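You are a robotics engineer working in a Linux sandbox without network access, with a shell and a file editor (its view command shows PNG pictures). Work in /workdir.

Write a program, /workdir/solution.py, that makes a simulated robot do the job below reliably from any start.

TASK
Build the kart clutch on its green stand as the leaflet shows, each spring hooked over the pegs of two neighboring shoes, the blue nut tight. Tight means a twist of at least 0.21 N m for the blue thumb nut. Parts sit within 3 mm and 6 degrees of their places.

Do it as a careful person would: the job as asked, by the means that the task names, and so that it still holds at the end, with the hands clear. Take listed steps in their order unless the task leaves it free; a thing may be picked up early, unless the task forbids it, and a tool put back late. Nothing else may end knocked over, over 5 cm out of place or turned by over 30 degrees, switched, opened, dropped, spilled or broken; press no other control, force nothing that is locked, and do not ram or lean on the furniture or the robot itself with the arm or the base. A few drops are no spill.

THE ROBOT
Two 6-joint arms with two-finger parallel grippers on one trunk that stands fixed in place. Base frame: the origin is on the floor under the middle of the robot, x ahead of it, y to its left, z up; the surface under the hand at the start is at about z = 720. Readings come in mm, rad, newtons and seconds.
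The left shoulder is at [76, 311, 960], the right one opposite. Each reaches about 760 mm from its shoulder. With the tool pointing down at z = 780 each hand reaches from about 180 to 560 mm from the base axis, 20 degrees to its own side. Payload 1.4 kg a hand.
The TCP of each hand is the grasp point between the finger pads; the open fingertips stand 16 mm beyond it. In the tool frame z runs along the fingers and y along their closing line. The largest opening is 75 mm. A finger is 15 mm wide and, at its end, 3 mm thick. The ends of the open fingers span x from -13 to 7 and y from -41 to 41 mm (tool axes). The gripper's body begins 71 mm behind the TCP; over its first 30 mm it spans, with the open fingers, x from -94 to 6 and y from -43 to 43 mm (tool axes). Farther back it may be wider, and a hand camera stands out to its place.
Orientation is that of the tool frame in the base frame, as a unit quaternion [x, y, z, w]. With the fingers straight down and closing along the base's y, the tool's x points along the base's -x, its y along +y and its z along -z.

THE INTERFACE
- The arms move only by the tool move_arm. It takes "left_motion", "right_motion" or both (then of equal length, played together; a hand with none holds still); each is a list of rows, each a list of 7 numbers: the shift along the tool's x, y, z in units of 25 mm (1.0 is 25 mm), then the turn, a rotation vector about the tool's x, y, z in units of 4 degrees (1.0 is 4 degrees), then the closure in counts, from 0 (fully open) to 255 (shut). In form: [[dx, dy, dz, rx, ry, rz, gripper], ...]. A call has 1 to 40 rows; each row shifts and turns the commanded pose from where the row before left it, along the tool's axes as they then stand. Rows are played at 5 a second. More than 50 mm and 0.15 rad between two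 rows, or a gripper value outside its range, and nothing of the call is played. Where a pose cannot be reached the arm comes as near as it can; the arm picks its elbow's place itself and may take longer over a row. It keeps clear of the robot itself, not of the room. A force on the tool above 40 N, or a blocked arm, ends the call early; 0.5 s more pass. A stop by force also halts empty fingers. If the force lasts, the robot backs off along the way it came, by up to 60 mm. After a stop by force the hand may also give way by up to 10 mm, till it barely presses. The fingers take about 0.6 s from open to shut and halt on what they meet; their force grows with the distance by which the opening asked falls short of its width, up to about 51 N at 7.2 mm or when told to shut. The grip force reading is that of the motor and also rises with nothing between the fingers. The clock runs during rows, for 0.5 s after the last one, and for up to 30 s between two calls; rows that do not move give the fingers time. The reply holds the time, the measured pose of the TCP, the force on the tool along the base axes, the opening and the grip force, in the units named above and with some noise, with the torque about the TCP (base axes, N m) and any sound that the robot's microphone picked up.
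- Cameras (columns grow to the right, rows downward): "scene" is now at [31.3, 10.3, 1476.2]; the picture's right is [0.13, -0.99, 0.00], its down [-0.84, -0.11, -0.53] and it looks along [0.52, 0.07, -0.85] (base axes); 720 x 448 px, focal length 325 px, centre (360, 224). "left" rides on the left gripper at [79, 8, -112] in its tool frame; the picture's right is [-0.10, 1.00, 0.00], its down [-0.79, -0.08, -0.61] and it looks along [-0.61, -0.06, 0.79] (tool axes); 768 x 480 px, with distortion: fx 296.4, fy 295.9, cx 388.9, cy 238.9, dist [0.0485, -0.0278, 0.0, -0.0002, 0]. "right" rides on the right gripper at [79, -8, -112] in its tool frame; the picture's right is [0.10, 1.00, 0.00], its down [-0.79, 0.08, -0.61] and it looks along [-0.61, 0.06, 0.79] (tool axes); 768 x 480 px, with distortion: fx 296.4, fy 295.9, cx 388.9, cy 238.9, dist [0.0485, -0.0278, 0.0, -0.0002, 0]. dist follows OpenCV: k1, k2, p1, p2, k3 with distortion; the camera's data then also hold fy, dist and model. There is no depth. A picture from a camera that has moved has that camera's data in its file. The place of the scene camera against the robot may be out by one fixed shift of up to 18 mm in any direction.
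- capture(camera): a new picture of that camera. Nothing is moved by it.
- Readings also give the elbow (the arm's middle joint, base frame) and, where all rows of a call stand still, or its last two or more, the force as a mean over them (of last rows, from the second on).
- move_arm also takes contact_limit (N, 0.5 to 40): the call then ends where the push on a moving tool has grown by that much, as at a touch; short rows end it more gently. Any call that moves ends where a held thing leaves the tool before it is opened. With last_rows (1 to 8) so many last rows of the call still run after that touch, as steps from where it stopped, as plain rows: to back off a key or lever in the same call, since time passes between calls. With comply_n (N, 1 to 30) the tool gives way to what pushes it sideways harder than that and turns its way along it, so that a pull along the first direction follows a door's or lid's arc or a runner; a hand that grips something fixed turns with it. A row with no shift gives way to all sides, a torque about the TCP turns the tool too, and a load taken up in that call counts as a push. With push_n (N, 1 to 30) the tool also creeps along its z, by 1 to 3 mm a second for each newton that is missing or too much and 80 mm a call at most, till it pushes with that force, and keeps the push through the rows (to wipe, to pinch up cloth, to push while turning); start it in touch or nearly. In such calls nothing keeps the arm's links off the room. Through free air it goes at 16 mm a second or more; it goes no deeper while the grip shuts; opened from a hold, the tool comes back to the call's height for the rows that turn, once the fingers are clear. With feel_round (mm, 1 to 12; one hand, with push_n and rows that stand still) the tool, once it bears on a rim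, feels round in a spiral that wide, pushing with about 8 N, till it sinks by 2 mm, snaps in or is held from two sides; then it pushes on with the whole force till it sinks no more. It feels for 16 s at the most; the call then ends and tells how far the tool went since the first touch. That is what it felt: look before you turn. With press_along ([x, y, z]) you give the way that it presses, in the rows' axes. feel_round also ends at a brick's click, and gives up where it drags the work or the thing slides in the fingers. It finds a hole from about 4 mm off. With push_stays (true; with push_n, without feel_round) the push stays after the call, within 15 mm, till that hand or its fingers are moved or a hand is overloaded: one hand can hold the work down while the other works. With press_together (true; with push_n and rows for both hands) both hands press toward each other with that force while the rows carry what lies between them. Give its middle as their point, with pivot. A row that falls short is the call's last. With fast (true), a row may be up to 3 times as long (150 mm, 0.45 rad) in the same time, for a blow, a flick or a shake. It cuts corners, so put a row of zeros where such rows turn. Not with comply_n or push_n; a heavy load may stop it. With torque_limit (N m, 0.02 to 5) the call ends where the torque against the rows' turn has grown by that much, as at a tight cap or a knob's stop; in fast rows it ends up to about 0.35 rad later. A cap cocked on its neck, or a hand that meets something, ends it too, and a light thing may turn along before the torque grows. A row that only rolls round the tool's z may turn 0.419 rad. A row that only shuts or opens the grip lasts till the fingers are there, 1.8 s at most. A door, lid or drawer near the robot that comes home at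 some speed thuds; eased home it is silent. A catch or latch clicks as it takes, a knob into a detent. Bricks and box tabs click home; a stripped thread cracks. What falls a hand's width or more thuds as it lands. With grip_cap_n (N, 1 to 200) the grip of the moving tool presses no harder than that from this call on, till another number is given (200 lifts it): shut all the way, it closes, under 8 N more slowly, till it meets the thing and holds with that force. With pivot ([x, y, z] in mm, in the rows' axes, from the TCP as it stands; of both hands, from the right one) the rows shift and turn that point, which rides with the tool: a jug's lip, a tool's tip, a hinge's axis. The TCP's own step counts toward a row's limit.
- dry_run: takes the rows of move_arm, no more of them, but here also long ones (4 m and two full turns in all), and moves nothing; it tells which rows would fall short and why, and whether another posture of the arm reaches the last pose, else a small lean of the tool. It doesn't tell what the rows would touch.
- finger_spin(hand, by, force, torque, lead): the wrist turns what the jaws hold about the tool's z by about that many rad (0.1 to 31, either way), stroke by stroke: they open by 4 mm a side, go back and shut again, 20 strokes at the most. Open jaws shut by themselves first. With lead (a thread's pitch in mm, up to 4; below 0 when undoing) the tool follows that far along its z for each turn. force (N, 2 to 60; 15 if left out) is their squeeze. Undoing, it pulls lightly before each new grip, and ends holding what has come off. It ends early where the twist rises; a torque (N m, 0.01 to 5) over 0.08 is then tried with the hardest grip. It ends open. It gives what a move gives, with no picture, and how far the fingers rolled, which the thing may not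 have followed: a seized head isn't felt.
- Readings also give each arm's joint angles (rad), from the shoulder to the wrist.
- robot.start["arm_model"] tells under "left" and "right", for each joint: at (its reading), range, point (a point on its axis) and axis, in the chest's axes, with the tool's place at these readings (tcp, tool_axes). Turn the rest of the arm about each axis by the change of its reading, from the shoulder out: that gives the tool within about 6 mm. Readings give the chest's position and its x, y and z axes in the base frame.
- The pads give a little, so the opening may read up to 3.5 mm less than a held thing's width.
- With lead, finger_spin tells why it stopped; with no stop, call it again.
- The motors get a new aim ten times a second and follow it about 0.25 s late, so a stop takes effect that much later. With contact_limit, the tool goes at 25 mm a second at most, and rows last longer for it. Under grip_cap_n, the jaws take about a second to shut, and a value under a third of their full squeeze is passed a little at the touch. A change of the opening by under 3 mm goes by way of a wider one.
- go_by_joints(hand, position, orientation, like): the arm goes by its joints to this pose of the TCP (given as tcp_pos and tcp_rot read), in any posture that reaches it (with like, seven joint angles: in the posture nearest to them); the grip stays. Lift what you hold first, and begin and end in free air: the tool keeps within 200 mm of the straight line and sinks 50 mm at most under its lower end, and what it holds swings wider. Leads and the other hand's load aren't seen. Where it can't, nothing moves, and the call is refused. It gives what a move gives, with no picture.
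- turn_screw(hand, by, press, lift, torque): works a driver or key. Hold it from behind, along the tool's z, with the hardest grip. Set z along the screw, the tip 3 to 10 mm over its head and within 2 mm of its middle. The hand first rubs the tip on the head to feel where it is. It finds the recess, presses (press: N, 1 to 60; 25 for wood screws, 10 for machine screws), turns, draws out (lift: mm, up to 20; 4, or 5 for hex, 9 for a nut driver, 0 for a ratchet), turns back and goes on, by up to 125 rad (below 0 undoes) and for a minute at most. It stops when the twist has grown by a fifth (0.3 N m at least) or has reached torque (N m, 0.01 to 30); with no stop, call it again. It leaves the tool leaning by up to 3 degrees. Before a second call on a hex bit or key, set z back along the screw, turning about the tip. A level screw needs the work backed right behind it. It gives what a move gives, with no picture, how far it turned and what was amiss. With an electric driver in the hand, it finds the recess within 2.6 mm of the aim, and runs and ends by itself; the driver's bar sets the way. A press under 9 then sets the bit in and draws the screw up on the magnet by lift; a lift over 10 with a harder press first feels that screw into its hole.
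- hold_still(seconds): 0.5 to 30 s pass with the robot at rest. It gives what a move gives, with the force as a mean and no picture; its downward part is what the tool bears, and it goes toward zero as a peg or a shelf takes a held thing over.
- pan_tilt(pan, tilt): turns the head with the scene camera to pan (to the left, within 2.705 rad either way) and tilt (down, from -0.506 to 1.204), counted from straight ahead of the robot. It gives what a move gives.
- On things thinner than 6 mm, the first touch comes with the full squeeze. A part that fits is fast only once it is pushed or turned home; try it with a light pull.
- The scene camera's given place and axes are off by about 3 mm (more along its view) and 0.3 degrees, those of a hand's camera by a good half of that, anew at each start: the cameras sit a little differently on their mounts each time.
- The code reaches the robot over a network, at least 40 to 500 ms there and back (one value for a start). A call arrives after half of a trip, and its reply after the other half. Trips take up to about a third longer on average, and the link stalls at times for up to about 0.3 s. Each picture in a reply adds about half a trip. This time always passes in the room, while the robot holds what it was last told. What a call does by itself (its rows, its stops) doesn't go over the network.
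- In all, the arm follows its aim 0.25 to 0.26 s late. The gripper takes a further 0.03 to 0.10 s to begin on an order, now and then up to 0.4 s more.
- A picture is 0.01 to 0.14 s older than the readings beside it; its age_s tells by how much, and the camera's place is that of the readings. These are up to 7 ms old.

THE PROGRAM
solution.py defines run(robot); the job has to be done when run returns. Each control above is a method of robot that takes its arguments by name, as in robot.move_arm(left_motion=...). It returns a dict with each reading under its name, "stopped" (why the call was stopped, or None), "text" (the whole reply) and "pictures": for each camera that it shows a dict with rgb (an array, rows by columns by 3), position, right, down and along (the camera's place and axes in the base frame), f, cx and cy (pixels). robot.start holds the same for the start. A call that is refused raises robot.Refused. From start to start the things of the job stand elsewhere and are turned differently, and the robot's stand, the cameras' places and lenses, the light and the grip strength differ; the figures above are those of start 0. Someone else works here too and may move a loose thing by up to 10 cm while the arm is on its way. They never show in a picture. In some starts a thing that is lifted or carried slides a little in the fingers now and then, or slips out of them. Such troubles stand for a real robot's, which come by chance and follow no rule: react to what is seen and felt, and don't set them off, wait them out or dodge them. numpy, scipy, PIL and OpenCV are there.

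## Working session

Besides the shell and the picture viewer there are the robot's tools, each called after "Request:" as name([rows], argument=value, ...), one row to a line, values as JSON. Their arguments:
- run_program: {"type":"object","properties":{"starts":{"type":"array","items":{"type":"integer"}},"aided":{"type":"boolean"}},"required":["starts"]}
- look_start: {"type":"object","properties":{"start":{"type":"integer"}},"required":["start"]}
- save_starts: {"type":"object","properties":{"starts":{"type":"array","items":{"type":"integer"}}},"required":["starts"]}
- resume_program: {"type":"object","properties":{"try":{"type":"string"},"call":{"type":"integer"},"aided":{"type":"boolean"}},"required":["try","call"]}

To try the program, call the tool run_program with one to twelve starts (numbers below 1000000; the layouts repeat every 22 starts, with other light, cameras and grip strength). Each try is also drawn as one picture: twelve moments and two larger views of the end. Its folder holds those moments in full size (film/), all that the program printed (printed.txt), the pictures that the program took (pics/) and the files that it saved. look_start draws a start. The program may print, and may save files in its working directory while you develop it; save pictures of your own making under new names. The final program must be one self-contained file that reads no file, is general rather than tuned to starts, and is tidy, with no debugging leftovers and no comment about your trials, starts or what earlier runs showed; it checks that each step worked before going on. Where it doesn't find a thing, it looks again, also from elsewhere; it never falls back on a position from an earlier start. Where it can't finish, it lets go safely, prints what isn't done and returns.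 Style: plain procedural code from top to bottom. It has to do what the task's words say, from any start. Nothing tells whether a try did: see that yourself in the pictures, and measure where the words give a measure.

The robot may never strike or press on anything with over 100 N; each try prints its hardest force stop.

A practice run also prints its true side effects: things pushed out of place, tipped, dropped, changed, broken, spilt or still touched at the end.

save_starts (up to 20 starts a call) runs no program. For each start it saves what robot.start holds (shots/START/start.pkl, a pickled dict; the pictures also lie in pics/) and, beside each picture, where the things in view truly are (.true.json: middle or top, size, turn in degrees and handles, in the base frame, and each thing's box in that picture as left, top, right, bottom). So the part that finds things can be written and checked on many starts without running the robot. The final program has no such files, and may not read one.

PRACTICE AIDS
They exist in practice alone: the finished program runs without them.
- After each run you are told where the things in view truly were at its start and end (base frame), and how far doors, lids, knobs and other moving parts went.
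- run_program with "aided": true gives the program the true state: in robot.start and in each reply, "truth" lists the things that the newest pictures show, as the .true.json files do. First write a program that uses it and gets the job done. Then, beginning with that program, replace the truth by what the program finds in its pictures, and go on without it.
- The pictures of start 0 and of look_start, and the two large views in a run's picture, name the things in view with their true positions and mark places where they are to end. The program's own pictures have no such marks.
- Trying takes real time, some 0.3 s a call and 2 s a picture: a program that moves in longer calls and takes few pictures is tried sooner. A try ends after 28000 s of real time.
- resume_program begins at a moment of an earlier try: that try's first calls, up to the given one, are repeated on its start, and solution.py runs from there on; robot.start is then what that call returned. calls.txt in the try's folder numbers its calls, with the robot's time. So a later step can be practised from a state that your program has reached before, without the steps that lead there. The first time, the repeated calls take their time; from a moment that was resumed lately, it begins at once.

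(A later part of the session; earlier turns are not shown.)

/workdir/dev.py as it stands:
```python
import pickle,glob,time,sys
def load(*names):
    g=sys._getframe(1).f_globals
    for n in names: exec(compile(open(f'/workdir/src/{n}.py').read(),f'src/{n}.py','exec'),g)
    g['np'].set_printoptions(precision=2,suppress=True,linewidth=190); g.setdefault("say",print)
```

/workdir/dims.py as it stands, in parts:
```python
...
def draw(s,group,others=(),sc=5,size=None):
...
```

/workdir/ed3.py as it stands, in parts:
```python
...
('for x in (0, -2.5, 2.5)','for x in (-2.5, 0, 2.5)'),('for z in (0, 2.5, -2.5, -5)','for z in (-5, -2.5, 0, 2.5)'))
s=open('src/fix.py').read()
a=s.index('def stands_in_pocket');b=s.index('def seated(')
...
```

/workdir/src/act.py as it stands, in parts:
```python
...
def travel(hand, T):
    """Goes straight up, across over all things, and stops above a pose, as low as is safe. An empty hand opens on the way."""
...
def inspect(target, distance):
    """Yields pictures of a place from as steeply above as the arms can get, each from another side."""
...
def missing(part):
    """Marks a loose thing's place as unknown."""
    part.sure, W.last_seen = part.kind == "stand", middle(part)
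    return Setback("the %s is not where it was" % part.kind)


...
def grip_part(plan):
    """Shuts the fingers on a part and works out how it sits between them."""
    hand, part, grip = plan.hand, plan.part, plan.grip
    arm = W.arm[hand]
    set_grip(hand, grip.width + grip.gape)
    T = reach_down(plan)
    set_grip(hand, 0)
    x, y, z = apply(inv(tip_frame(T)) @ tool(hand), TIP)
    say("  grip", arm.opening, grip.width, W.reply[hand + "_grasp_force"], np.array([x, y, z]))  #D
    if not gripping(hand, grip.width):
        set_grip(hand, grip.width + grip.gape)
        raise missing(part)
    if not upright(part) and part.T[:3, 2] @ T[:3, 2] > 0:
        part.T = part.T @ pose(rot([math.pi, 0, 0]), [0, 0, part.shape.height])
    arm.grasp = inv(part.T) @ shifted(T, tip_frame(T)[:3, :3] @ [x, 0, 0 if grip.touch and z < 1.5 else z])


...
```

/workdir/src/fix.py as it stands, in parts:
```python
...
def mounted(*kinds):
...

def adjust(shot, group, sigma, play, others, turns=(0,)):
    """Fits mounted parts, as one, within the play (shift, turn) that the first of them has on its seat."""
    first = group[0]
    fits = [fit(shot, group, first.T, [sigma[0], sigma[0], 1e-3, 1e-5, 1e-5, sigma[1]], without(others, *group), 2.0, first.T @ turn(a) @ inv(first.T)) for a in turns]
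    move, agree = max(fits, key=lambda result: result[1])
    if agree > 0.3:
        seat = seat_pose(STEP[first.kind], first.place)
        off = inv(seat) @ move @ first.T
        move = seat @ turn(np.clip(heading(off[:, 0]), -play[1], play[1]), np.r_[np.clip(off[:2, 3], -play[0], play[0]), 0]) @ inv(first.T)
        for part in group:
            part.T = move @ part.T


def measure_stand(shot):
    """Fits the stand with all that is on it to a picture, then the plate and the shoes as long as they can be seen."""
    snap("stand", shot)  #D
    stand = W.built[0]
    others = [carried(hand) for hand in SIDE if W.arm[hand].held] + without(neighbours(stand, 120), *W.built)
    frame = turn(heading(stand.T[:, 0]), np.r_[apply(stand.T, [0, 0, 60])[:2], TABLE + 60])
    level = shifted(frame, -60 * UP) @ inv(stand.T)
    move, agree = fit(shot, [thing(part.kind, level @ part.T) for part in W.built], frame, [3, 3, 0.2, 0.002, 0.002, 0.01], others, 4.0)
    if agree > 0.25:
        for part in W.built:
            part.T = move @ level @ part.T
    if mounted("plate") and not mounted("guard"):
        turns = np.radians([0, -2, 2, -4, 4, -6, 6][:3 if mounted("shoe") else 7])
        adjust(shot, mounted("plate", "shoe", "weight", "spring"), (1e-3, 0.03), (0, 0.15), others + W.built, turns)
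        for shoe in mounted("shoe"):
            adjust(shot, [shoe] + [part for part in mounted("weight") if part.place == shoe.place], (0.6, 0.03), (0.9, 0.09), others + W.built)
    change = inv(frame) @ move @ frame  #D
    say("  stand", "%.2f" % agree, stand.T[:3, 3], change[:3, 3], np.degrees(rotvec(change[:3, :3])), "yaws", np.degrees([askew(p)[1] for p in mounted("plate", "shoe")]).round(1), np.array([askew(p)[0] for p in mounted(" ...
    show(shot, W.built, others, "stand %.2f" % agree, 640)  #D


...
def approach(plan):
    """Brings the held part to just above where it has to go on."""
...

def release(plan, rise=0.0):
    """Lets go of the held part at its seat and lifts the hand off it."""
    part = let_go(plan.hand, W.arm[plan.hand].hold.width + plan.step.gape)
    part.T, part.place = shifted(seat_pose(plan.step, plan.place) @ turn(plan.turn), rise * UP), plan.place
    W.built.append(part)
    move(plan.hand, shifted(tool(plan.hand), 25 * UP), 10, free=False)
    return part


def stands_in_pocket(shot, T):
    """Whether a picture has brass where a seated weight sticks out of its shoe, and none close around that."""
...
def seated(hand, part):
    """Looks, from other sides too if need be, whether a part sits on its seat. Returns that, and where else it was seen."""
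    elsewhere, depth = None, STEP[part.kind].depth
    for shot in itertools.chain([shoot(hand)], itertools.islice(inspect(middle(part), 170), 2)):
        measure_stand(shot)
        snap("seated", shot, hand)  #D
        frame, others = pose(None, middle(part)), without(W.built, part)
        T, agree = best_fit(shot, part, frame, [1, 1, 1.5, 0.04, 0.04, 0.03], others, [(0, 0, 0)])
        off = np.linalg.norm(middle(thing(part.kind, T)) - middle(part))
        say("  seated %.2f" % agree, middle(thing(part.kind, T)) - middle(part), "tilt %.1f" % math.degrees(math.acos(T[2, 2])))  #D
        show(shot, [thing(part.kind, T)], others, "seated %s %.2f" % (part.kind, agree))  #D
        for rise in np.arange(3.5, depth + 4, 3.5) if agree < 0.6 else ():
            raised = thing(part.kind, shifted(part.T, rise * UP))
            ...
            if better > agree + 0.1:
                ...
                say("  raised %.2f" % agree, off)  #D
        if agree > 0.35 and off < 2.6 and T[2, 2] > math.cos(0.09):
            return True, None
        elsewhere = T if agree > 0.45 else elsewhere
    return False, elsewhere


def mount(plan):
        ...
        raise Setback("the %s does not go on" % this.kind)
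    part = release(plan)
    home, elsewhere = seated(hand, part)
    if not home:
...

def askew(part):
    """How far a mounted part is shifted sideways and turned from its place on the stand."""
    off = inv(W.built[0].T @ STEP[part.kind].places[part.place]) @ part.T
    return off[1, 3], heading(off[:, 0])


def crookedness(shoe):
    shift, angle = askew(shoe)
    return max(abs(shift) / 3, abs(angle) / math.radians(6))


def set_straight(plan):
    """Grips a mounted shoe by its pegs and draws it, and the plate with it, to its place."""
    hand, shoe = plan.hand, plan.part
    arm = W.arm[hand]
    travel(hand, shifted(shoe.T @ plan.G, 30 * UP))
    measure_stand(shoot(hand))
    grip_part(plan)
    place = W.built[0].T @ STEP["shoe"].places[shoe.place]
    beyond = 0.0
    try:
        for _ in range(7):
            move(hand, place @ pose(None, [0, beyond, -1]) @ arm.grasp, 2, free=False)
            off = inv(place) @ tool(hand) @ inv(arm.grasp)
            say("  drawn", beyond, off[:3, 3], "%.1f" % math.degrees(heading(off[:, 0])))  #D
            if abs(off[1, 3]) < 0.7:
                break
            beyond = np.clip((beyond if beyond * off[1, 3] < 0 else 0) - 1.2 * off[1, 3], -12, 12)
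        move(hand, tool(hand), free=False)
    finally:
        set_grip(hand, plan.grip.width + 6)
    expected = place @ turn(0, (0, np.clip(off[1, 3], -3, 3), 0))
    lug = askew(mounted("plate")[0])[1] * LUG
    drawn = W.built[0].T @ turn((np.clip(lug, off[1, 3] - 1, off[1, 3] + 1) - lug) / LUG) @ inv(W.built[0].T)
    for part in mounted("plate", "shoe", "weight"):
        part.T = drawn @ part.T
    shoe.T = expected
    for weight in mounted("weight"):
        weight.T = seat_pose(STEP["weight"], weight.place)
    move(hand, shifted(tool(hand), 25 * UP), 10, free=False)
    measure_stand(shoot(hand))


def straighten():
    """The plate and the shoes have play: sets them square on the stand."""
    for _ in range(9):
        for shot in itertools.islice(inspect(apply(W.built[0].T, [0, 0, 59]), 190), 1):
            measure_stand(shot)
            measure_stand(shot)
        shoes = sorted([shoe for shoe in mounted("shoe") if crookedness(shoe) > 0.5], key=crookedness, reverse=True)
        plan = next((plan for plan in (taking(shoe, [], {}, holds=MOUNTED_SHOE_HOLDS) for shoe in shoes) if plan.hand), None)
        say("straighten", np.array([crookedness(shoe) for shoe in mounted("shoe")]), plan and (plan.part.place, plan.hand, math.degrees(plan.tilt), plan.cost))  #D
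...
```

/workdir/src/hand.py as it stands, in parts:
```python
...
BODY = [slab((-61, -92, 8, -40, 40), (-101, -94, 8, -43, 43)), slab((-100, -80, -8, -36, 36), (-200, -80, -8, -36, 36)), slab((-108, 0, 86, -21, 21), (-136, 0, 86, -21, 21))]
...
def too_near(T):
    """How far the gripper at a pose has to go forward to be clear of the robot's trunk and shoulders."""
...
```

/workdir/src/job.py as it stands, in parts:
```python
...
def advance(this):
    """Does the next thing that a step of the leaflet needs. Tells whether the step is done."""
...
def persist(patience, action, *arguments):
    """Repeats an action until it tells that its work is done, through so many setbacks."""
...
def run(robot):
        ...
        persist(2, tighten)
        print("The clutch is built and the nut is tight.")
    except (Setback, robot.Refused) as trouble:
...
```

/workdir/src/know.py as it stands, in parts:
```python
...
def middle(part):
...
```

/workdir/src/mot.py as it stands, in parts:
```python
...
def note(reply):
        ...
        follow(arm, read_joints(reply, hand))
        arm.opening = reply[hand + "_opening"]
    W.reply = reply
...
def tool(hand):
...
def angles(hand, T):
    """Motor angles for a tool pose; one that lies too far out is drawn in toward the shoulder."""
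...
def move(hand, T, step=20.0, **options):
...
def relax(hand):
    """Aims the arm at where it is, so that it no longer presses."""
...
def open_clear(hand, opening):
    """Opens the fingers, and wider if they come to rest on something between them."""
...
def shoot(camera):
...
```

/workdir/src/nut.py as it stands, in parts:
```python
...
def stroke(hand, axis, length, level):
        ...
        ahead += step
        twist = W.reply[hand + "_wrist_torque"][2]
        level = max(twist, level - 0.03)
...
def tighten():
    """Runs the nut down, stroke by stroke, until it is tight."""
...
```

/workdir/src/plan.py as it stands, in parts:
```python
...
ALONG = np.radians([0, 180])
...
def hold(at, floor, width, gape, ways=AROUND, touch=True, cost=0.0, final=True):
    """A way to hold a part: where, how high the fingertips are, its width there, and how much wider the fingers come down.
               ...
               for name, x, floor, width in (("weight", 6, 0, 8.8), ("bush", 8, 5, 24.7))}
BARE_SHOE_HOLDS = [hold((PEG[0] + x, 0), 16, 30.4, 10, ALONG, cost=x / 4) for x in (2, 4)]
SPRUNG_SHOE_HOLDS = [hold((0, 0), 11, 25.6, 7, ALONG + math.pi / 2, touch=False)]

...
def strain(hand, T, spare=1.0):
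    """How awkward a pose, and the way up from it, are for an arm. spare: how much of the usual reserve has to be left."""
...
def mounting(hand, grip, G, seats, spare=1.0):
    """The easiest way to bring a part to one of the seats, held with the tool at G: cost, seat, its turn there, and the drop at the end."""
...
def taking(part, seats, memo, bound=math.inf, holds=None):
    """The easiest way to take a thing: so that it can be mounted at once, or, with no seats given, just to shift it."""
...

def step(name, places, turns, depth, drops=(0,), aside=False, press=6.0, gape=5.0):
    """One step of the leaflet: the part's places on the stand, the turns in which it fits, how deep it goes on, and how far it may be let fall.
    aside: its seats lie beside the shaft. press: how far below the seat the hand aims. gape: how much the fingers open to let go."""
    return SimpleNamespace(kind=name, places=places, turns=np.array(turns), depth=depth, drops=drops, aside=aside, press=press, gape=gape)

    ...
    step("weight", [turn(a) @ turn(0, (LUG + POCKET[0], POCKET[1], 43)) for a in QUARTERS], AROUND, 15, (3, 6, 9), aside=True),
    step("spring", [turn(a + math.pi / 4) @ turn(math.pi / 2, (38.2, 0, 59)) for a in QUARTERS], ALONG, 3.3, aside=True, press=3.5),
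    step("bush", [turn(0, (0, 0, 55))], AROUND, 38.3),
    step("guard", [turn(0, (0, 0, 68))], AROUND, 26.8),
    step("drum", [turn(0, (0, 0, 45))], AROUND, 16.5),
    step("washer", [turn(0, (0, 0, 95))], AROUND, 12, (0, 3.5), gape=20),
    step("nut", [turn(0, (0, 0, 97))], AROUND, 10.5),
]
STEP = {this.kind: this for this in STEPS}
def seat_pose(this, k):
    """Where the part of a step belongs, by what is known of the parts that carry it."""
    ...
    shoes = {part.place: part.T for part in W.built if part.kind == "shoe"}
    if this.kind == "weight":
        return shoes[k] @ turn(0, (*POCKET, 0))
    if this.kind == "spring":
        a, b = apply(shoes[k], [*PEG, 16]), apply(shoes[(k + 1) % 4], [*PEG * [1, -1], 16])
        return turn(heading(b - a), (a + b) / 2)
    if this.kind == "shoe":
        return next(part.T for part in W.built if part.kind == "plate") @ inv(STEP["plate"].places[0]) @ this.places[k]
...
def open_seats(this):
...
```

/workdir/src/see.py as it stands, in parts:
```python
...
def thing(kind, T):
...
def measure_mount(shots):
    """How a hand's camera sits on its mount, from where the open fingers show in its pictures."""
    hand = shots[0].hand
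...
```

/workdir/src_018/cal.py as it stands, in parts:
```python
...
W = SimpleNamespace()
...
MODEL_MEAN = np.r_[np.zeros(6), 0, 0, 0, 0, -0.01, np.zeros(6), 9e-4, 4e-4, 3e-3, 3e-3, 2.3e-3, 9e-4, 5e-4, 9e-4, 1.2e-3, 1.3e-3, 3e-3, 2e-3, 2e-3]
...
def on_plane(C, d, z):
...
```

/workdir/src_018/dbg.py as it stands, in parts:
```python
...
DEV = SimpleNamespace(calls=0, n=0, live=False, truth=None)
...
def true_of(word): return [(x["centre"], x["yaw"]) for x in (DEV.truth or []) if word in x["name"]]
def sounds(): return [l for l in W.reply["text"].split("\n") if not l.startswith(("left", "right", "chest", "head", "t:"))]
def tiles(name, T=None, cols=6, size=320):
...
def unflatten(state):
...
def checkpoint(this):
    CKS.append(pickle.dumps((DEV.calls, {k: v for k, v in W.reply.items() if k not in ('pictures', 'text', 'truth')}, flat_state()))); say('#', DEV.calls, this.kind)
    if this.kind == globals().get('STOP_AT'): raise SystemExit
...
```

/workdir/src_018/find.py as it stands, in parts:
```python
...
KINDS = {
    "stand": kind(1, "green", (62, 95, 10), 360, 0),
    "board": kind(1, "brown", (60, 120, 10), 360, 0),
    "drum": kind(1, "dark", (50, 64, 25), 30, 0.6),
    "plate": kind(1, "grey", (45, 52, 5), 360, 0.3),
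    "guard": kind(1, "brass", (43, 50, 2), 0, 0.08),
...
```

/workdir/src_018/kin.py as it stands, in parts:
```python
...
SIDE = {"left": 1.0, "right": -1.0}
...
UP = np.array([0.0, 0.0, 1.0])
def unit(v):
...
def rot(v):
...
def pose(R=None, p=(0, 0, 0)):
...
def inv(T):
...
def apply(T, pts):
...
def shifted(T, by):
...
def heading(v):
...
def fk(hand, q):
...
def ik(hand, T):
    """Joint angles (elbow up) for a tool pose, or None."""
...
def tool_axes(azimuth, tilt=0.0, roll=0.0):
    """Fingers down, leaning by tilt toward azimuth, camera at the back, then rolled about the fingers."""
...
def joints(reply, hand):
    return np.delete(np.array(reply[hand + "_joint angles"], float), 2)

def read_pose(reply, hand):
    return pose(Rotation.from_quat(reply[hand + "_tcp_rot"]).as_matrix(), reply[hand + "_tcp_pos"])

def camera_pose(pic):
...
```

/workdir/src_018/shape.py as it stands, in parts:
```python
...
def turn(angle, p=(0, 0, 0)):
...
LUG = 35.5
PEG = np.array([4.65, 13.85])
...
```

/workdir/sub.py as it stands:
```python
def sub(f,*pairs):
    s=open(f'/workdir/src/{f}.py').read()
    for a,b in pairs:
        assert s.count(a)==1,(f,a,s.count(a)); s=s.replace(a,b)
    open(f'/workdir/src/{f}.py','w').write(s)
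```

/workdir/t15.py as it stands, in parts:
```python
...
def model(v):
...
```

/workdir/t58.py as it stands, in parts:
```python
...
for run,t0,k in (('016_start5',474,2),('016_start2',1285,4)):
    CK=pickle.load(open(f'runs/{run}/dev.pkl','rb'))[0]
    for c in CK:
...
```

```bash
cd /workdir; cat > ed4.py <<'EOF'
from sub import sub
s=open('src/fix.py').read()
a=s.index('def askew(')
s=s[:a]+'''def set_straight(plan):
    """Grips a mounted shoe and draws it, and the plate with it, to its place."""
    hand, shoe = plan.hand, plan.part
    W.tried.append((hand, shoe.T @ plan.G))
    travel(hand, shifted(shoe.T @ plan.G, 30 * UP))
    measure_stand(shoot(hand))
    grip_part(plan)
    place = W.built[0].T @ STEP["shoe"].places[shoe.place]
    try:
        off = draw(hand, place)
        relax(hand)
    finally:
        open_clear(hand, plan.grip.width + 6)
    lug = askew(mounted("plate")[0])[1] * LUG
    drawn = W.built[0].T @ turn((np.clip(lug, off - 1, off + 1) - lug) / LUG) @ inv(W.built[0].T)
    for part in mounted("plate", "shoe"):
        part.T = drawn @ part.T
    shoe.T = place @ turn(0, (0, np.clip(off, -3, 3), 0))
    move(hand, shifted(tool(hand), 25 * UP), 10, free=False)
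    measure_stand(shoot(hand))
    W.tried.pop()


def straighten(holds, enough):
    """The plate and the shoes have play: sets them square on the stand."""
    for _ in range(9):
        for shot in itertools.islice(inspect(apply(W.built[0].T, [0, 0, 59]), 190), 1):
            measure_stand(shot)
            measure_stand(shot)
        shoes = sorted([shoe for shoe in mounted("shoe") if crookedness(shoe) > enough], key=crookedness, reverse=True)
        plan = next((plan for plan in (taking(shoe, [], {}, holds=holds) for shoe in shoes) if plan.hand), None)
        say("straighten", np.array([crookedness(shoe) for shoe in mounted("shoe")]), plan and (plan.part.place, plan.hand, math.degrees(plan.tilt), plan.cost))  #D
        truth_report()  #D
        if not plan:
            break
        set_straight(plan)
    if max(map(crookedness, mounted("shoe"))) > 1:
        print("The shoes could not be set quite square.")
    return True
'''
open('src/fix.py','w').write(s)
sub('fix',('''def adjust(''','''def askew(part):
    """How far a mounted part is shifted sideways and turned from its place on the stand."""
    off = inv(W.built[0].T @ STEP[part.kind].places[part.place]) @ part.T
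    return off[1, 3], heading(off[:, 0])


def crookedness(shoe):
    shift, angle = askew(shoe)
    return max(abs(shift) / 3, abs(angle) / math.radians(6))


def adjust('''),
('''        adjust(shot, mounted("plate", "shoe", "weight", "spring"), (1e-3, 0.03), (0, 0.15), others + W.built, turns)
        for shoe in mounted("shoe"):
            adjust(shot, [shoe] + [part for part in mounted("weight") if part.place == shoe.place], (0.6, 0.03), (0.9, 0.09), others + W.built)
''','''        adjust(shot, mounted("plate", "shoe", "weight", "spring"), (1e-3, 0.03), (0, 0.15), others + W.built, turns)
        for shoe in mounted("shoe"):
            adjust(shot, [shoe] + [part for part in mounted("weight") if part.place == shoe.place], (0.6, 0.03), (0.9, 0.09), others + W.built)
        for part in mounted("weight", "spring"):
            part.T = seat_pose(STEP[part.kind], part.place)
'''),
('''def release(plan''','''def draw(hand, place):
    """Draws the gripped part round the shaft to a place, with all that it drags along. Returns how far from there it ends."""
    arm, beyond = W.arm[hand], 0.0
    way = unit(np.cross(UP, place[:3, 3] - W.built[0].T[:3, 3]))
    for _ in range(7):
        move(hand, shifted(place, beyond * way - UP) @ arm.grasp, 2, free=False)
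        off = (tool(hand) @ inv(arm.grasp) - place)[:3, 3] @ way
        say("  drawn %.1f %.1f" % (beyond, off), (tool(hand) @ inv(arm.grasp) - place)[:3, 3])  #D
        if abs(off) < 0.7:
            break
        beyond = np.clip((beyond if beyond * off < 0 else 0) - 1.2 * off, -12, 12)
    return off


def release(plan'''),
('''    part = release(plan)
''','''    if this.kind == "spring":
        draw(hand, W.built[0].T @ this.places[plan.place] @ turn(plan.turn))
    part = release(plan)
'''),
('''    elsewhere, depth = None, STEP[part.kind].depth
''','''    elsewhere, this = None, STEP[part.kind]
'''),
('np.arange(3.5, depth + 4, 3.5) if agree < 0.6 else ()','np.arange(3.5, this.depth + 4, 3.5) if agree < max(0.6, this.clear) else ()'),
('''        if agree > 0.35 and off < 2.6 and T[2, 2] > math.cos(0.09):
            return True, None
        elsewhere = T if agree > 0.45 else elsewhere
''','''        if agree > this.clear and off < 2.6 and T[2, 2] > math.cos(0.09) and (part.kind != "weight" or stands_in_pocket(shot, T)):
            return True, None
        elsewhere = T if agree > this.clear and off > 2.6 and part.kind != "weight" else elsewhere
'''))
sub('act',('''    part.sure, W.last_seen = part.kind == "stand", middle(part)''','''    part.sure, W.last_seen = any(part is other for other in W.built), middle(part)'''))
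sub('plan',('drops=(0,), aside=False, press=6.0, gape=5.0):','drops=(0,), aside=False, press=6.0, gape=5.0, clear=0.52):'),
('''gape: how much the fingers open to let go."""''','''gape: how much the fingers open to let go.
    clear: how well a picture has to agree with the part on its seat."""'''),
('press=press, gape=gape)','press=press, gape=gape, clear=clear)'),
('press=3.5)','press=3.5, clear=0.36)'),('AROUND, 38.3)','AROUND, 38.3, clear=0.6)'),('AROUND, 16.5)','AROUND, 16.5, clear=0.42)'),
('gape=20)','gape=20, clear=0.61)'),('AROUND, 10.5)','AROUND, 10.5, clear=0.58)'),
('''BARE_SHOE_HOLDS = [hold((PEG[0] + x, 0), 16, 30.4, 10, ALONG, cost=x / 4) for x in (2, 4)]
SPRUNG_SHOE_HOLDS = [hold((0, 0), 11, 25.6, 7, ALONG + math.pi / 2, touch=False)]''',
'''# After these steps the shoes are set square: how they can be held then, and what share of their tolerance is left uncorrected.
SQUARING = {"weight": ([hold((PEG[0] + x, 0), 16, 30.4, 10, ALONG, cost=x / 4) for x in (2, 4)], 0.5),
            "spring": ([hold((0, 0), 11, 25.6, 7, ALONG + math.pi / 2, touch=False)], 0.7)}'''))
sub('job',('''            if this.kind == "weight":
                persist(2, straighten)''','''            if this.kind in SQUARING:
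                persist(3, straighten, *SQUARING[this.kind])'''),
('''        print("The clutch is built''','''        final_truth()  #D
        print("The clutch is built'''))
sub('dbg',('''def sounds():''','''def truth_report():
    if not DEV.truth or not W.built: return
    S = W.built[0].T; out = []
    for x in DEV.truth:
        p = apply(inv(S), x["centre"])
        if np.hypot(*p[:2]) > 60: continue
        name = x["name"].split()[-1]; yaw = x["yaw"] - math.degrees(heading(S[:, 0]))
        if np.hypot(*p[:2]) > 15: out.append("%s r%.0f a%.0f z%.0f y%.0f" % (name, np.hypot(*p[:2]), (math.degrees(heading(p)) + 20) % 90 - 20, p[2], (yaw + 20) % 90 - 20))
        else: out.append("%s (%.0f %.0f %.0f) y%.0f" % (name, *p, (yaw + 180) % 360 - 180))
    say("TRUTH", "; ".join(sorted(out)))
def final_truth():
    if not DEV.truth: return
    for hand in SIDE:
        S = W.built[0].T[:3, 3]; az = heading(S - [60, 300 * SIDE[hand], 0]); T = pose(tool_axes(az, 0.5), S + [-110 * math.cos(az), -110 * math.sin(az), 70])
        if strain(hand, T) < math.inf: travel(hand, T); shoot(hand); truth_report()
def sounds():'''),
("say('#', DEV.calls, this.kind)","say('#', DEV.calls, this.kind); truth_report()"))
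EOF
python3 ed4.py; ./mk.sh; python3 names.py | head -2
cat > t73.py <<'EOF'
from dev import *; load('kin','cal','shape','hand','see','find','mot','know','plan','act','fix','nut','job','dbg')
say=lambda *a:None
for f in sorted(glob.glob('runs/018*/dev.pkl')):
    for ck in pickle.load(open(f,'rb'))[0]:
        n,reply,state=pickle.loads(ck);unflatten(state);W.reply=reply
        if len(mounted('spring'))==4:
            r=[]
            for shoe in mounted('shoe'):
                p=taking(shoe,[],{},holds=SQUARING['spring'][0]);r.append('%s t%.0f c%.1f'%(p.hand,math.degrees(p.tilt),p.cost) if p.hand else '-')
            print(f[5:16],r,np.array([crookedness(s) for s in mounted('shoe')]));break
EOF
python3 t73.py; python3 -c "
import json,glob
print(json.load(open(glob.glob('shots/0/pics/*scene.true.json')[0])).__repr__()[:600])"
```

```text
undefined restore RESUME
unused {'unsnap', 'STOP_AT', 'width', 'ConvexHull', 'glob', 'tiles', 'os', 'restore', 'sounds'}
018_start23 ['left t36 c1.8', 'right t36 c2.0', 'left t36 c2.2', 'left t36 c2.5'] [0.7  1.12 0.47 0.41]
018_start24 ['right t36 c2.0', 'left t36 c1.8', 'right t45 c2.3', 'left t36 c2.2'] [0.19 0.15 0.45 0.31]
018_start25 ['left t36 c2.0', 'left t36 c1.9', 'right t45 c2.4', 'left t36 c2.2'] [0.14 0.16 0.07 0.15]
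018_start26 ['left t36 c2.0', 'right t36 c1.9', 'right t36 c2.0', 'right t36 c2.0'] [0.34 0.43 0.33 0.38]
018_start27 ['left t36 c2.0', 'left t36 c2.2', 'left t36 c1.8', 'right t45 c2.4'] [0.06 0.32 0.05 0.33]
018_start28 ['left t36 c2.2', 'left t36 c1.8', 'left t36 c2.2', 'left t36 c2.5'] [0.81 1.04 0.46 0.77]
018_start29 ['left t36 c2.1', 'left t36 c2.3', 'left t36 c1.9', 'left t36 c2.5'] [0.6  0.18 0.29 0.09]
018_start33 ['right t36 c1.9', 'left t36 c1.8', 'left t36 c2.0', 'right t36 c1.9'] [1.22 1.16 0.91 0.77]
{'time_s': 0.0, 'things': [{'name': 'black spacer', 'centre': [645.0, 170.0, 724.0], 'size': [30.0, 30.0, 8.0], 'yaw': 79.0, 'tilt': 0, 'foot_top_z': [720.0, 728.0], 'box': [330, 170, 340, 179]}, {'name': 'drive plate', 'centre': [281.0, 117.0, 729.0], 'size': [96.0, 96.0, 18.0], 'yaw': 153.0, 'tilt': 0, 'foot_top_z': [720.0, 738.0], 'box': [309, 275, 350, 315]}, {'name': 'clutch shoe', 'centre': [203.0, -167.0, 732.0], 'size': [32.0, 64.0, 24.0], 'yaw': 162.0, 'tilt': 0, 'foot_top_z': [720.0, 744.0], 'box': [437, 335, 468, 354]}, {'name': 'brass weight', 'centre': [593.0, 62.0, 732.0], 'size'
```

```bash
cd /workdir; cat > t74.py <<'EOF'
from dev import *; load('kin','cal','shape','hand','see','find','mot','know','plan','act','fix','nut','job','dbg')
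import json
say=lambda *a:None
n,reply,state=pickle.loads(pickle.load(open('runs/018_start25/dev.pkl','rb'))[0][0]);unflatten(state);W.reply=reply
W.model={h:MODEL_MEAN.copy() for h in SIDE}
for k in range(20):
    seen={}
    for f in glob.glob(f'shots/{k}/pics/*.true.json'):
        for x in json.load(open(f))['things']: seen[(x['name'],tuple(x['centre']))]=x
    W.things=[];W.built=[];W.tried=[]
    for x in seen.values():
        kd=[n for n in KINDS if n in x['name']]
        if not kd: continue
        kd='board' if 'board' in kd else kd[0];c=np.array(x['centre']);a=math.radians(x['yaw'])
        if kd=='weight' and x['tilt']>45: T=turn(a,c)@pose(rot([0,math.pi/2,0]),[-12.5,0,0])
        else: T=turn(a,[c[0],c[1],x['foot_top_z'][0]])
        W.things.append(thing(kd,T))
    out=[]
    for p in W.things:
        if p.kind in('stand','board'): 
            out.append('%s(%.0f,%.0f)'%(p.kind,*p.T[:2,3]));continue
        plan=taking(p,[],{})
        if not plan.hand or plan.cost>5: out.append('%s(%.0f,%.0f) %s'%(p.kind,*p.T[:2,3],'c%.0f t%.0f w%.0f'%(plan.cost,math.degrees(plan.tilt),plan.grip.width) if plan.hand else 'NONE'))
    print(k,len(W.things),'; '.join(out))
EOF
python3 t74.py
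```

```text
0 16 shoe(203,-167) c7 t57 w3
1 16 
2 16 
3 16 
4 16 
5 16 
6 16 
7 16 
8 16 shoe(631,-45) c5 t45 w3
9 16 
10 16 spring(601,-314) c5 t24 w46
11 16 
12 16 
13 16 spring(596,-252) c5 t24 w46
14 16 shoe(761,-312) c8 t57 w3
15 16 shoe(211,-239) c6 t57 w3
16 16 shoe(682,-82) c5 t51 w3; spring(610,-246) c6 t24 w46
17 16 spring(577,-378) c5 t24 w46; spring(626,-387) c6 t36 w46
18 16 spacer(212,283) NONE
19 16 shoe(611,24) c5 t36 w3
```

```bash
cd /workdir; ls runs/018_start33 runs/018_start33/film | head -40; grep -n "STOP" runs/018_start33/log.txt | head -3 | cut -c1-500; grep -ln "dry_run" src/*.py *.py
```

```text
runs/018_start33:
calls.pkl
calls.txt
dev.pkl
film
film.png
log.txt
pics
printed.txt
snaps.pkl
solution.py

runs/018_start33/film:
00_0s.png
01_42s.png
02_101s.png
03_169s.png
04_271s.png
05_390s.png
06_605s.png
07_844s.png
08_1045s.png
09_1225s.png
10_1509s.png
11_1760s.png
392:1748 STOP left None ["left hand out of reach, approached as far as the arm can: row 13 (row 13: the arm would meet the robot's body; short by 2.0 mm and 0.105 rad)", "left joints allow a turn about the tool's z of: [0.0, -0.524]"]
396:1750 STOP left None ["left hand out of reach, approached as far as the arm can: row 1 (row 1: the arm would meet the robot's body; short by 6.0 mm and 0.017 rad)", "left joints allow a turn about the tool's z of: [0.0, -0.524]"]
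400:1751 STOP left None ["left hand out of reach, approached as far as the arm can: row 1 (row 1: the arm would meet the robot's body; short by 6.0 mm and 0.017 rad)", "left joints allow a turn about the tool's z of: [0.0, -0.524]"]
src/e3.py
```

View /workdir/runs/018_start33/film/11_1760s.png

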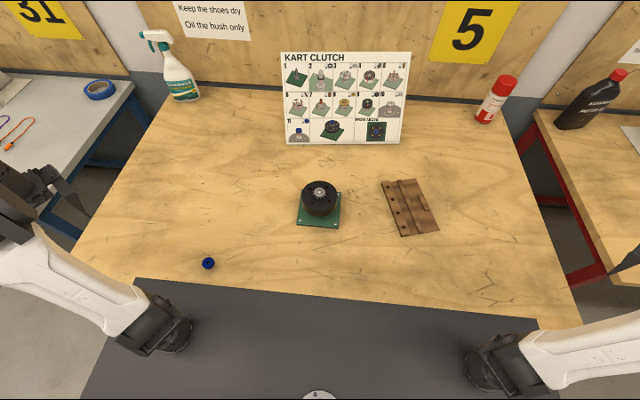

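```bash
cd /workdir; cat src/e3.py; sed -n 385,392p runs/018_start33/log.txt | cut -c1-150; cat runs/011_start2/log.txt | head -40 | cut -c1-220
```

```text
def experiment(robot):
    wake(robot); hand='left'; arm=W.arm[hand]
    def ok(T):
        r=robot.dry_run(left_motion=[row(arm.aim,T,0)])
        return r['text']
    print(ok(pose(tool_axes(0,0.2),[400,0,800])))
    for az,tilt,y,z in ((0,0.2,-140,740),(0,0.2,-140,775),(0,0.2,-140,800),(0,0,0,740),(0,0,0,790),(0,0,0,830),(math.pi/2,0,0,740),(math.pi/2,0,0,790),(math.pi/2,0,0,870),(0,0,450,740),(0,0,520,740),(0,0,600,740),(-math.pi/2,0,0,740)):
        lo,hi=120,360
        for _ in range(7):
            x=(lo+hi)/2;t=ok(pose(tool_axes(az,tilt),[x,y,z]))
            if 'short' in t and 'body' in t: lo=x
            else: hi=x
        T=pose(tool_axes(az,tilt),[hi,y,z]);P=apply(T,np.vstack(gripper_corners(75)));P=P[P[:,2]<900]
        print(round(az,2),tilt,y,z,'x>',hi,'nearest corner',P[P[:,0].argmin()],ok(pose(tool_axes(az,tilt),[lo,y,z]))[:130].replace('\n',' '))
1702 pick nut [255.04 331.9  719.99] left w 31.8 tilt 12 way 75 cost 0.7
1725   down [1.28 5.64 1.5 ]
1727 SETBACK the nut is not where it was
1727 # 628 nut
1743 seek nut [246.35 337.69 719.99] True
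1743 # 633 nut
1743 pick nut [246.35 337.69 719.99] left w 31.8 tilt 12 way -60 cost 0.8
1748 STOP left None ["left hand out of reach, approached as far as the arm can: row 13 (row 13: the arm would meet the robot's body; short by 2.0 mm a
  43 mount left [ 1.19 -1.45 -0.1 ] 0.9649498075344117
  79 mount right [-1.01 -0.16 -2.52] 0.9739108431860385
  79 calibrated {'left': np.int64(9), 'right': np.int64(9)}
  79 head [-20.75  -1.81   0.52] -1.4123408844512955 [3.6, 1.5, 2.0, 1.9, 3.0, 0.9]
 123 flat stand [1.06 1.02 1.23 1.19] 89.08460239234375
 123 # 46 spacer
 123 pick spacer [344.31 400.04 719.57] left w 29.6 tilt 0 way 15 cost 0.4
 134   down [-1.81 -1.13  1.45]
 136   grip 28.6 29.6 50.0 [-1.38 -0.53  1.43]
 137   held 0.65 [ 0.75  0.42 -0.33] [ 0.04 -0.07 -0.  ] opening 28.6
 137 # 57 spacer
 137 mount spacer 0 cost 0.3 psi -31
 142   stand 0.74 [444.81  92.65 720.24] [ 1.97 -0.76  0.35] [-0.14 -0.24 -0.32]
 142   held 0.59 [-0.09  0.09  0.16] [-0.03 -0.23 -0.  ] opening 28.6
 144   stand 0.74 [444.68  92.77 720.44] [ 0.12 -0.07  0.2 ] [-0.19 -0.01 -0.21]
 144   held 0.54 [-0.17 -0.05  0.51] [ 0.05  0.76 -0.  ] opening 28.6
 148   peck [ 1.78 -0.65  6.69] [ 0.68  0.44 -7.29]
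 150   slid [0.47 0.08 4.58] 1
 153   stand 0.69 [444.39  94.24 721.4 ] [-1.52 -0.14  0.96] [-0.38 -0.07  0.26]
 153 # 67 plate
 163 flat plate [1.22 1.25 1.42 1.71] 122.84117978175973
 163 pick plate [305.37  23.6  721.58] left w 27.2 tilt 0 way 345 cost 0.7
 173   down [-1.58  2.09  0.55]
 174   grip 26.8 27.2 49.8 [-0.55 -0.12 -0.27]
 176   held 0.53 [0.72 0.51 0.15] [0.04 0.06 0.25] opening 26.8
 176 # 82 plate
 176 mount plate 0 cost 0.4 psi -106
 182   stand 0.75 [445.03  93.72 717.74] [ 0.31  0.22 -3.66] [ 0.03 -0.26 -0.07]
 182   held 0.59 [ 0.01 -0.08 -0.31] [-0.08 -0.33  0.18] opening 26.8
 184   stand 0.63 [444.8   93.61 717.1 ] [ 0.17 -0.05 -0.65] [-0.14 -0.2   1.08]
 184   held 0.59 [ 0.01  0.   -0.05] [-0.03 -0.15 -0.04] opening 26.8
 188   peck [ 0.95 -0.35  5.7 ] [ 0.34 -1.1  -5.97]
 191   slid [-0.13 -1.72  3.34] 0
 194   stand 0.58 [445.06  93.57 720.8 ] [-0.2   0.25  3.7 ] [-0.13 -0.43 -0.42]
 194 # 92 shoe
 194 pick shoe [415.   -10.37 720.43] left w 30.4 tilt 12 way 180 cost 0.5
 204   down [ 1.02 -0.2   0.85]
 205   grip 30.5 30.4 50.2 [1.07 0.21 0.33]
 207   held 0.67 [-0.74  0.51 -0.39] [-0.01 -1.04 -0.91] opening 30.5
 207 # 103 shoe
```

```bash
cd /workdir; grep -h "nearest corner" runs/*/printed.txt | cut -c1-200; cat > t75.py <<'EOF'
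from dev import *; load('kin','cal')
import json
d=json.load(open('start0/pics/000_scene.json'));C=camera_pose(d)
for z in (860,880,900,920):
    print(z,[on_plane(C,np.array([(u-360)/325,(v-224)/325,1]),z).round() for u,v in ((137,315),(603,375),(370,345))])
EOF
python3 t75.py
```

```text
0 0.2 -140 740 x> 290.625 nearest corner [ 179.32 -161.    856.2 ] left hand would fall short: row 1 (row 1: the arm would meet the robot's body; short by 25.0 mm and 0.017 rad; another posture of 
0 0.2 -140 775 x> 187.5 nearest corner [  76.2 -161.   891.2] left hand would fall short: row 1 (row 1: the arm would meet the robot's body; short by 4.0 mm and 0.0 rad; no clear posture reach
0 0.2 -140 800 x> 181.875 nearest corner [  76.13 -161.    888.76] left hand would fall short: row 1 (row 1: the arm would meet the robot's body; short by 6.0 mm and 0.0 rad; no clear posture reach
0 0 0 740 x> 264.375 nearest corner [178.38 -21.   848.  ] left hand would fall short: row 1 (row 1: the arm would meet the robot's body; short by 3.0 mm and 0.0 rad; another posture of the
0 0 0 790 x> 172.5 nearest corner [ 86.5 -21.  898. ] left hand would fall short: row 1 (row 1: the arm would meet the robot's body; short by 4.0 mm and 0.0 rad; another posture of the
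0 0 0 830 x> 170.625 nearest corner [162.62  37.5  872.  ] left hand would fall short: row 1 (row 1: the arm would meet the robot's body; short by 7.0 mm and 0.0 rad; no clear posture reach
1.57 0 0 740 x> 206.25 nearest corner [142.75  86.   793.  ] left hand would fall short: row 1 (row 1: the arm would meet the robot's body; short by 86.0 mm and 0.454 rad; no clear posture re
1.57 0 0 790 x> 185.625 nearest corner [122.12  86.   843.  ] left hand would fall short: row 1 (row 1: the arm would meet the robot's body; short by 80.0 mm and 0.489 rad; no clear posture re
1.57 0 0 870 x> 121.875 nearest corner [ 76.38  35.   886.  ] left hand would fall short: row 1 (row 1: joint 6 at its end (1 is at the shoulder); short by 80.0 mm and 0.559 rad; no clear post
0 0 450 740 x> 210.0 nearest corner [124. 429. 848.] left hand would fall short: row 1 (row 1: the arm would meet the robot's body; short by 195.0 mm and 0.0 rad; another posture of t
0 0 520 740 x> 191.25 nearest corner [105.25 499.   848.  ] left hand would fall short: row 1 (row 1: the arm would meet the robot's body; short by 259.0 mm and 0.017 rad; another posture of
0 0 600 740 x> 159.375 nearest corner [ 73.38 579.   848.  ] left hand would fall short: row 1 (row 1: the arm would meet the robot's body; short by 330.0 mm and 0.017 rad; another posture of
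-1.57 0 0 740 x> 228.75 nearest corner [165.25 -86.   793.  ] left hand would fall short: row 1 (row 1: the arm would meet the robot's body; short by 10.0 mm and 0.052 rad; no clear posture re
860 [array([151., 454., 860.]), array([ 159., -397.,  860.]), array([155.,   9., 860.])]
880 [array([147., 439., 880.]), array([ 155., -384.,  880.]), array([151.,   9., 880.])]
900 [array([143., 425., 900.]), array([ 151., -371.,  900.]), array([147.,   9., 900.])]
920 [array([139., 410., 920.]), array([ 147., -357.,  920.]), array([143.,   9., 920.])]
```

```bash
cd /workdir; cat > ed5.py <<'EOF'
from sub import sub
sub('hand',('''def too_near(T):
    """How far the gripper at a pose has to go forward to be clear of the robot's trunk and shoulders."""
    p = apply(T, np.vstack(BODY))
    return np.minimum(190 - p[:, 0], 2 * (440 - abs(p[:, 1]))).max(initial=0)''','''def too_near(T, gap):
    """How far the gripper at a pose has to go forward to keep a gap to the plate that the arms stand on, and to all above it."""
    p = apply(T, np.vstack(BODY))
    return np.minimum(155 + gap - p[:, 0], 2 * (410 + gap - abs(p[:, 1]))).max(initial=0)'''))
sub('plan',('(too_near(T) or too_near(fk(hand, q - W.model[hand][:6])))','(too_near(T, 13) or too_near(fk(hand, q - W.model[hand][:6]), 26))'),
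('[0, 12, -12, 24, -24, 36, 45, 51, 57]','[0, 12, -12, 24, -24, 36, -30, 45, 51, 57]'))
sub('act',('''    poses = [shifted(P, [push, 0, 0]) for P, push in zip(poses, (np.array([too_near(P) for P in poses]) - apart).max(1))]
''','''    pushes = np.array([too_near(fk(hand, angles(hand, P)), 36) for P in poses])
    poses = [shifted(P, [push, 0, 0]) for P, push in zip(poses, (pushes - apart).max(1))]
'''))
EOF
python3 ed5.py; python3 t74.py
```

```text
0 16 
1 16 
2 16 
3 16 
4 16 
5 16 
6 16 
7 16 
8 16 shoe(631,-45) c5 t45 w3
9 16 
10 16 spring(601,-314) c5 t24 w46
11 16 
12 16 
13 16 spring(596,-252) c5 t24 w46
14 16 shoe(761,-312) c8 t57 w3
15 16 
16 16 shoe(682,-82) c5 t51 w3; spring(610,-246) c6 t24 w46
17 16 spring(577,-378) c5 t24 w46; spring(626,-387) c6 t36 w46
18 16 
19 16 shoe(611,24) c5 t36 w3
```

```bash
cd /workdir; cat > fake.py <<'EOF'
from dev import *; load('kin','cal','shape','hand','see','find','mot','know','plan','act','fix','nut','job','dbg')
import json
class Fake:
    class Refused(Exception): pass
    def __init__(s):
        s.T={h:fk(h,a.q) for h,a in W.arm.items()};s.o={h:a.opening for h,a in W.arm.items()};s.t=0;s.width=30;s.twist=0.1
        s.pic={**json.load(open('start0/pics/000_left.json')),'rgb':cv2.imread('start0/pics/000_left.png')[...,::-1].copy()}
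        for h in SIDE: W.arm[h].aim=s.T[h].copy()
    def reply(s):
        r={'t':s.t,'stopped':None,'text':'','pictures':{h:s.pic for h in SIDE}}
        for h,T in s.T.items():
            r.update({h+'_joint angles':np.insert(ik(h,T),2,0),h+'_tcp_pos':T[:3,3],h+'_tcp_rot':Rotation.from_matrix(T[:3,:3]).as_quat(),h+'_opening':s.o[h],h+'_grasp_force':0,h+'_wrist_torque':[0,0,s.twist]})
        return r
    def move_arm(s,**k):
        for h in SIDE:
            rows=k.get(h+'_motion',[]);assert len(rows)<=40
            for r in rows:
                r=np.array(r);assert np.linalg.norm(r[:3])<=2 and np.radians(4*np.linalg.norm(r[3:6]))<=.15
                s.T[h]=s.T[h]@pose(rot(np.radians(4*r[3:6])),25*r[:3]);s.t+=.2;s.o[h]=max(75*(1-r[6]/255),s.width)
        s.twist+=0.0
        return s.reply()
    def capture(s,camera): return s.reply()
    def hold_still(s,seconds): return s.reply()
def at(run,cond):
    for ck in pickle.load(open(f'runs/{run}/dev.pkl','rb'))[0]:
        n,reply,state=pickle.loads(ck);unflatten(state);W.reply=reply
        if cond(): W.robot=Fake();return W.robot
EOF
cat > t76.py <<'EOF'
exec(open('fake.py').read())
measure_stand=lambda s:None
DEV.truth=[{'name':'clutch shoe','centre':[500,60,775],'yaw':3}]
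r=at('018_start33',lambda:len(mounted('spring'))==4);r.width=25.6
straighten(*SQUARING['spring'])
final_truth()
r=at('018_start33',lambda:len(mounted('spring'))==3 and any(a.held and a.direct for a in W.arm.values()));r.width=7.1
measure_held=lambda *a,**k:False
try: advance(STEP['spring'])
except Setback as e: print(e)
r=at('018_start25',lambda:any(a.held and a.held.kind=='nut' for a in W.arm.values()));r.width=31.8
h=[h for h in SIDE if W.arm[h].held][0];plan=mounting(h,W.arm[h].hold,W.arm[h].grasp,open_seats(STEP['nut']));approach(plan);release(plan,8)
m=r.move_arm
def mv(**k): r.twist+=0.012; return m(**k)
r.move_arm=mv
try: tighten()
except Setback as e: print(e)
EOF
python3 t76.py 2>&1 | cut -c1-150 | awk 'NR<25 || NR%2==0' | head -70
```

```text
   6 straighten [1.22 1.16 0.91 0.77] (3, 'right', 36.0, np.float64(1.9280046923478258))
   6 TRUTH shoe r41 a16 z55 y3
  25   down [ 7.34 -1.04  5.02]
  29   down [-5.34  6.39 -6.72]
  34   down [-2.92  3.98 -4.55]
  38   down [-1.15  1.57 -2.32]
  38   grip 25.6 25.6 0 [-1.15  1.57 -2.32]
  40   drawn 0.0 1.9 [-3.63 -1.88 -0.17]
  41   drawn -2.3 3.0 [-4.49 -3.04 -6.78]
  44   drawn -5.9 -5.1 [-4.8   5.16 -0.38]
  46   drawn 6.2 6.0 [ 6.2  -5.97 19.92]
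  50   drawn -7.2 -6.4 [-5.86  6.37 -0.38]
  53   drawn 7.6 7.4 [ 6.2  -7.45 19.87]
  57   drawn -8.9 -8.1 [-5.86  8.14 -0.42]
  76 straighten [1.   2.69 2.43 2.3 ] (0, 'left', 36.0, np.float64(1.730679095644469))
  76 TRUTH shoe r41 a16 z55 y3
  86   down [-3.63 -1.4  -6.72]
  91   down [-0.13 -0.26 -1.62]
  91   grip 25.6 25.6 0 [-0.13 -0.26 -1.62]
  93   drawn 0.0 1.3 [ 1.26  1.57 -0.32]
  94   drawn -1.5 2.7 [ 2.67 -5.7  16.95]
  98   drawn -4.7 -5.0 [-4.98  3.   -4.59]
 100   drawn 6.0 4.7 [ 4.68 -1.02 -1.34]
 102   drawn -5.6 0.9 [ 0.94 -3.22 17.65]
 109   drawn 11.3 10.0 [ 9.98 -1.02 -1.45]
 119 TRUTH shoe r41 a16 z55 y3
 133   down [-0.05 -0.26 -0.5 ]
 136   drawn 0.0 3.1 [-0.42 -3.13  0.41]
 140   drawn 2.2 6.9 [ 4.44 -6.96  1.56]
 147   drawn 10.6 12.1 [  6.64 -12.08   0.23]
 155   drawn 10.8 12.2 [  6.65 -12.2    0.23]
 162 TRUTH shoe r41 a16 z55 y3
 176   down [ 0.02 -0.53 -0.57]
 178   drawn 0.0 -2.4 [ 0.98 -2.36  1.61]
 183   drawn -1.3 -2.3 [ 0.94 -2.32  1.6 ]
 189   drawn -1.2 -2.3 [ 0.93 -2.27  1.62]
 194   drawn -1.2 -2.2 [ 0.92 -2.22  1.61]
 202 TRUTH shoe r41 a16 z55 y3
 224   down [-6.27  4.22 -6.71]
 234   down [-1.51  0.72 -2.27]
 236   drawn 0.0 0.7 [-3.94 -0.68 -0.33]
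 255 TRUTH shoe r41 a16 z55 y3
 270   down [-0.71 -0.72 -1.95]
 272   drawn 0.0 1.0 [ 1.01  1.76 -2.15]
 276   drawn -4.8 -5.3 [-5.31  3.26 -5.32]
 280   drawn -5.6 -0.0 [-0.04 -2.68 14.87]
 291 TRUTH shoe r41 a16 z55 y3
 307 TRUTH shoe r41 a16 z55 y3
1325 TRUTH shoe r39 a16 z55 y3
   8   peck [0. 0.] [-0.31  2.58  3.37] [-2.1  -2.13 -8.59]
  10   drawn 0.0 -7.9 [ 8.12 -3.02 23.8 ]
  18   drawn -11.6 -12.8 [ 9.23 -8.82  3.53]
  26   drawn -3.8 -5.1 [ 3.9  -3.35  3.67]
  33   drawn 9.5 10.9 [-7.05  8.29 -2.33]
  42   seated 0.00 [ 0.01 -0.04  0.03] tilt 0.0
the spring is not where it was
  17   turn 0.025 went 0.028 twist 0.17 31.8 []
  19   turn 0.205 went 0.208 twist 0.20 31.8 []
  22   turn 0.625 went 0.629 twist 0.22 31.8 []
  25   turn 1.261 went 1.265 twist 0.24 31.8 []
  28   turn 1.861 went 1.864 twist 0.27 31.8 []
  39   turn 0.240 went 0.243 twist 0.35 31.8 []
  41   turn 0.408 went 0.411 twist 0.38 31.8 []
  43   turn 0.481 went 0.484 twist 0.40 31.8 []
  45   turn 0.531 went 0.534 twist 0.42 31.8 []
  47   turn 0.581 went 0.584 twist 0.45 31.8 []
  49   turn 0.631 went 0.634 twist 0.47 31.8 []
  51   turn 0.681 went 0.684 twist 0.50 31.8 []
  55   seated 0.01 [-0.14  0.13 -0.29] tilt 0.2
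  66   seated 0.03 [-0.01 -0.35  0.29] tilt 0.2
```

```bash
cd /workdir; ./mk.sh; python3 names.py | head -1
```

```text
undefined restore RESUME
```

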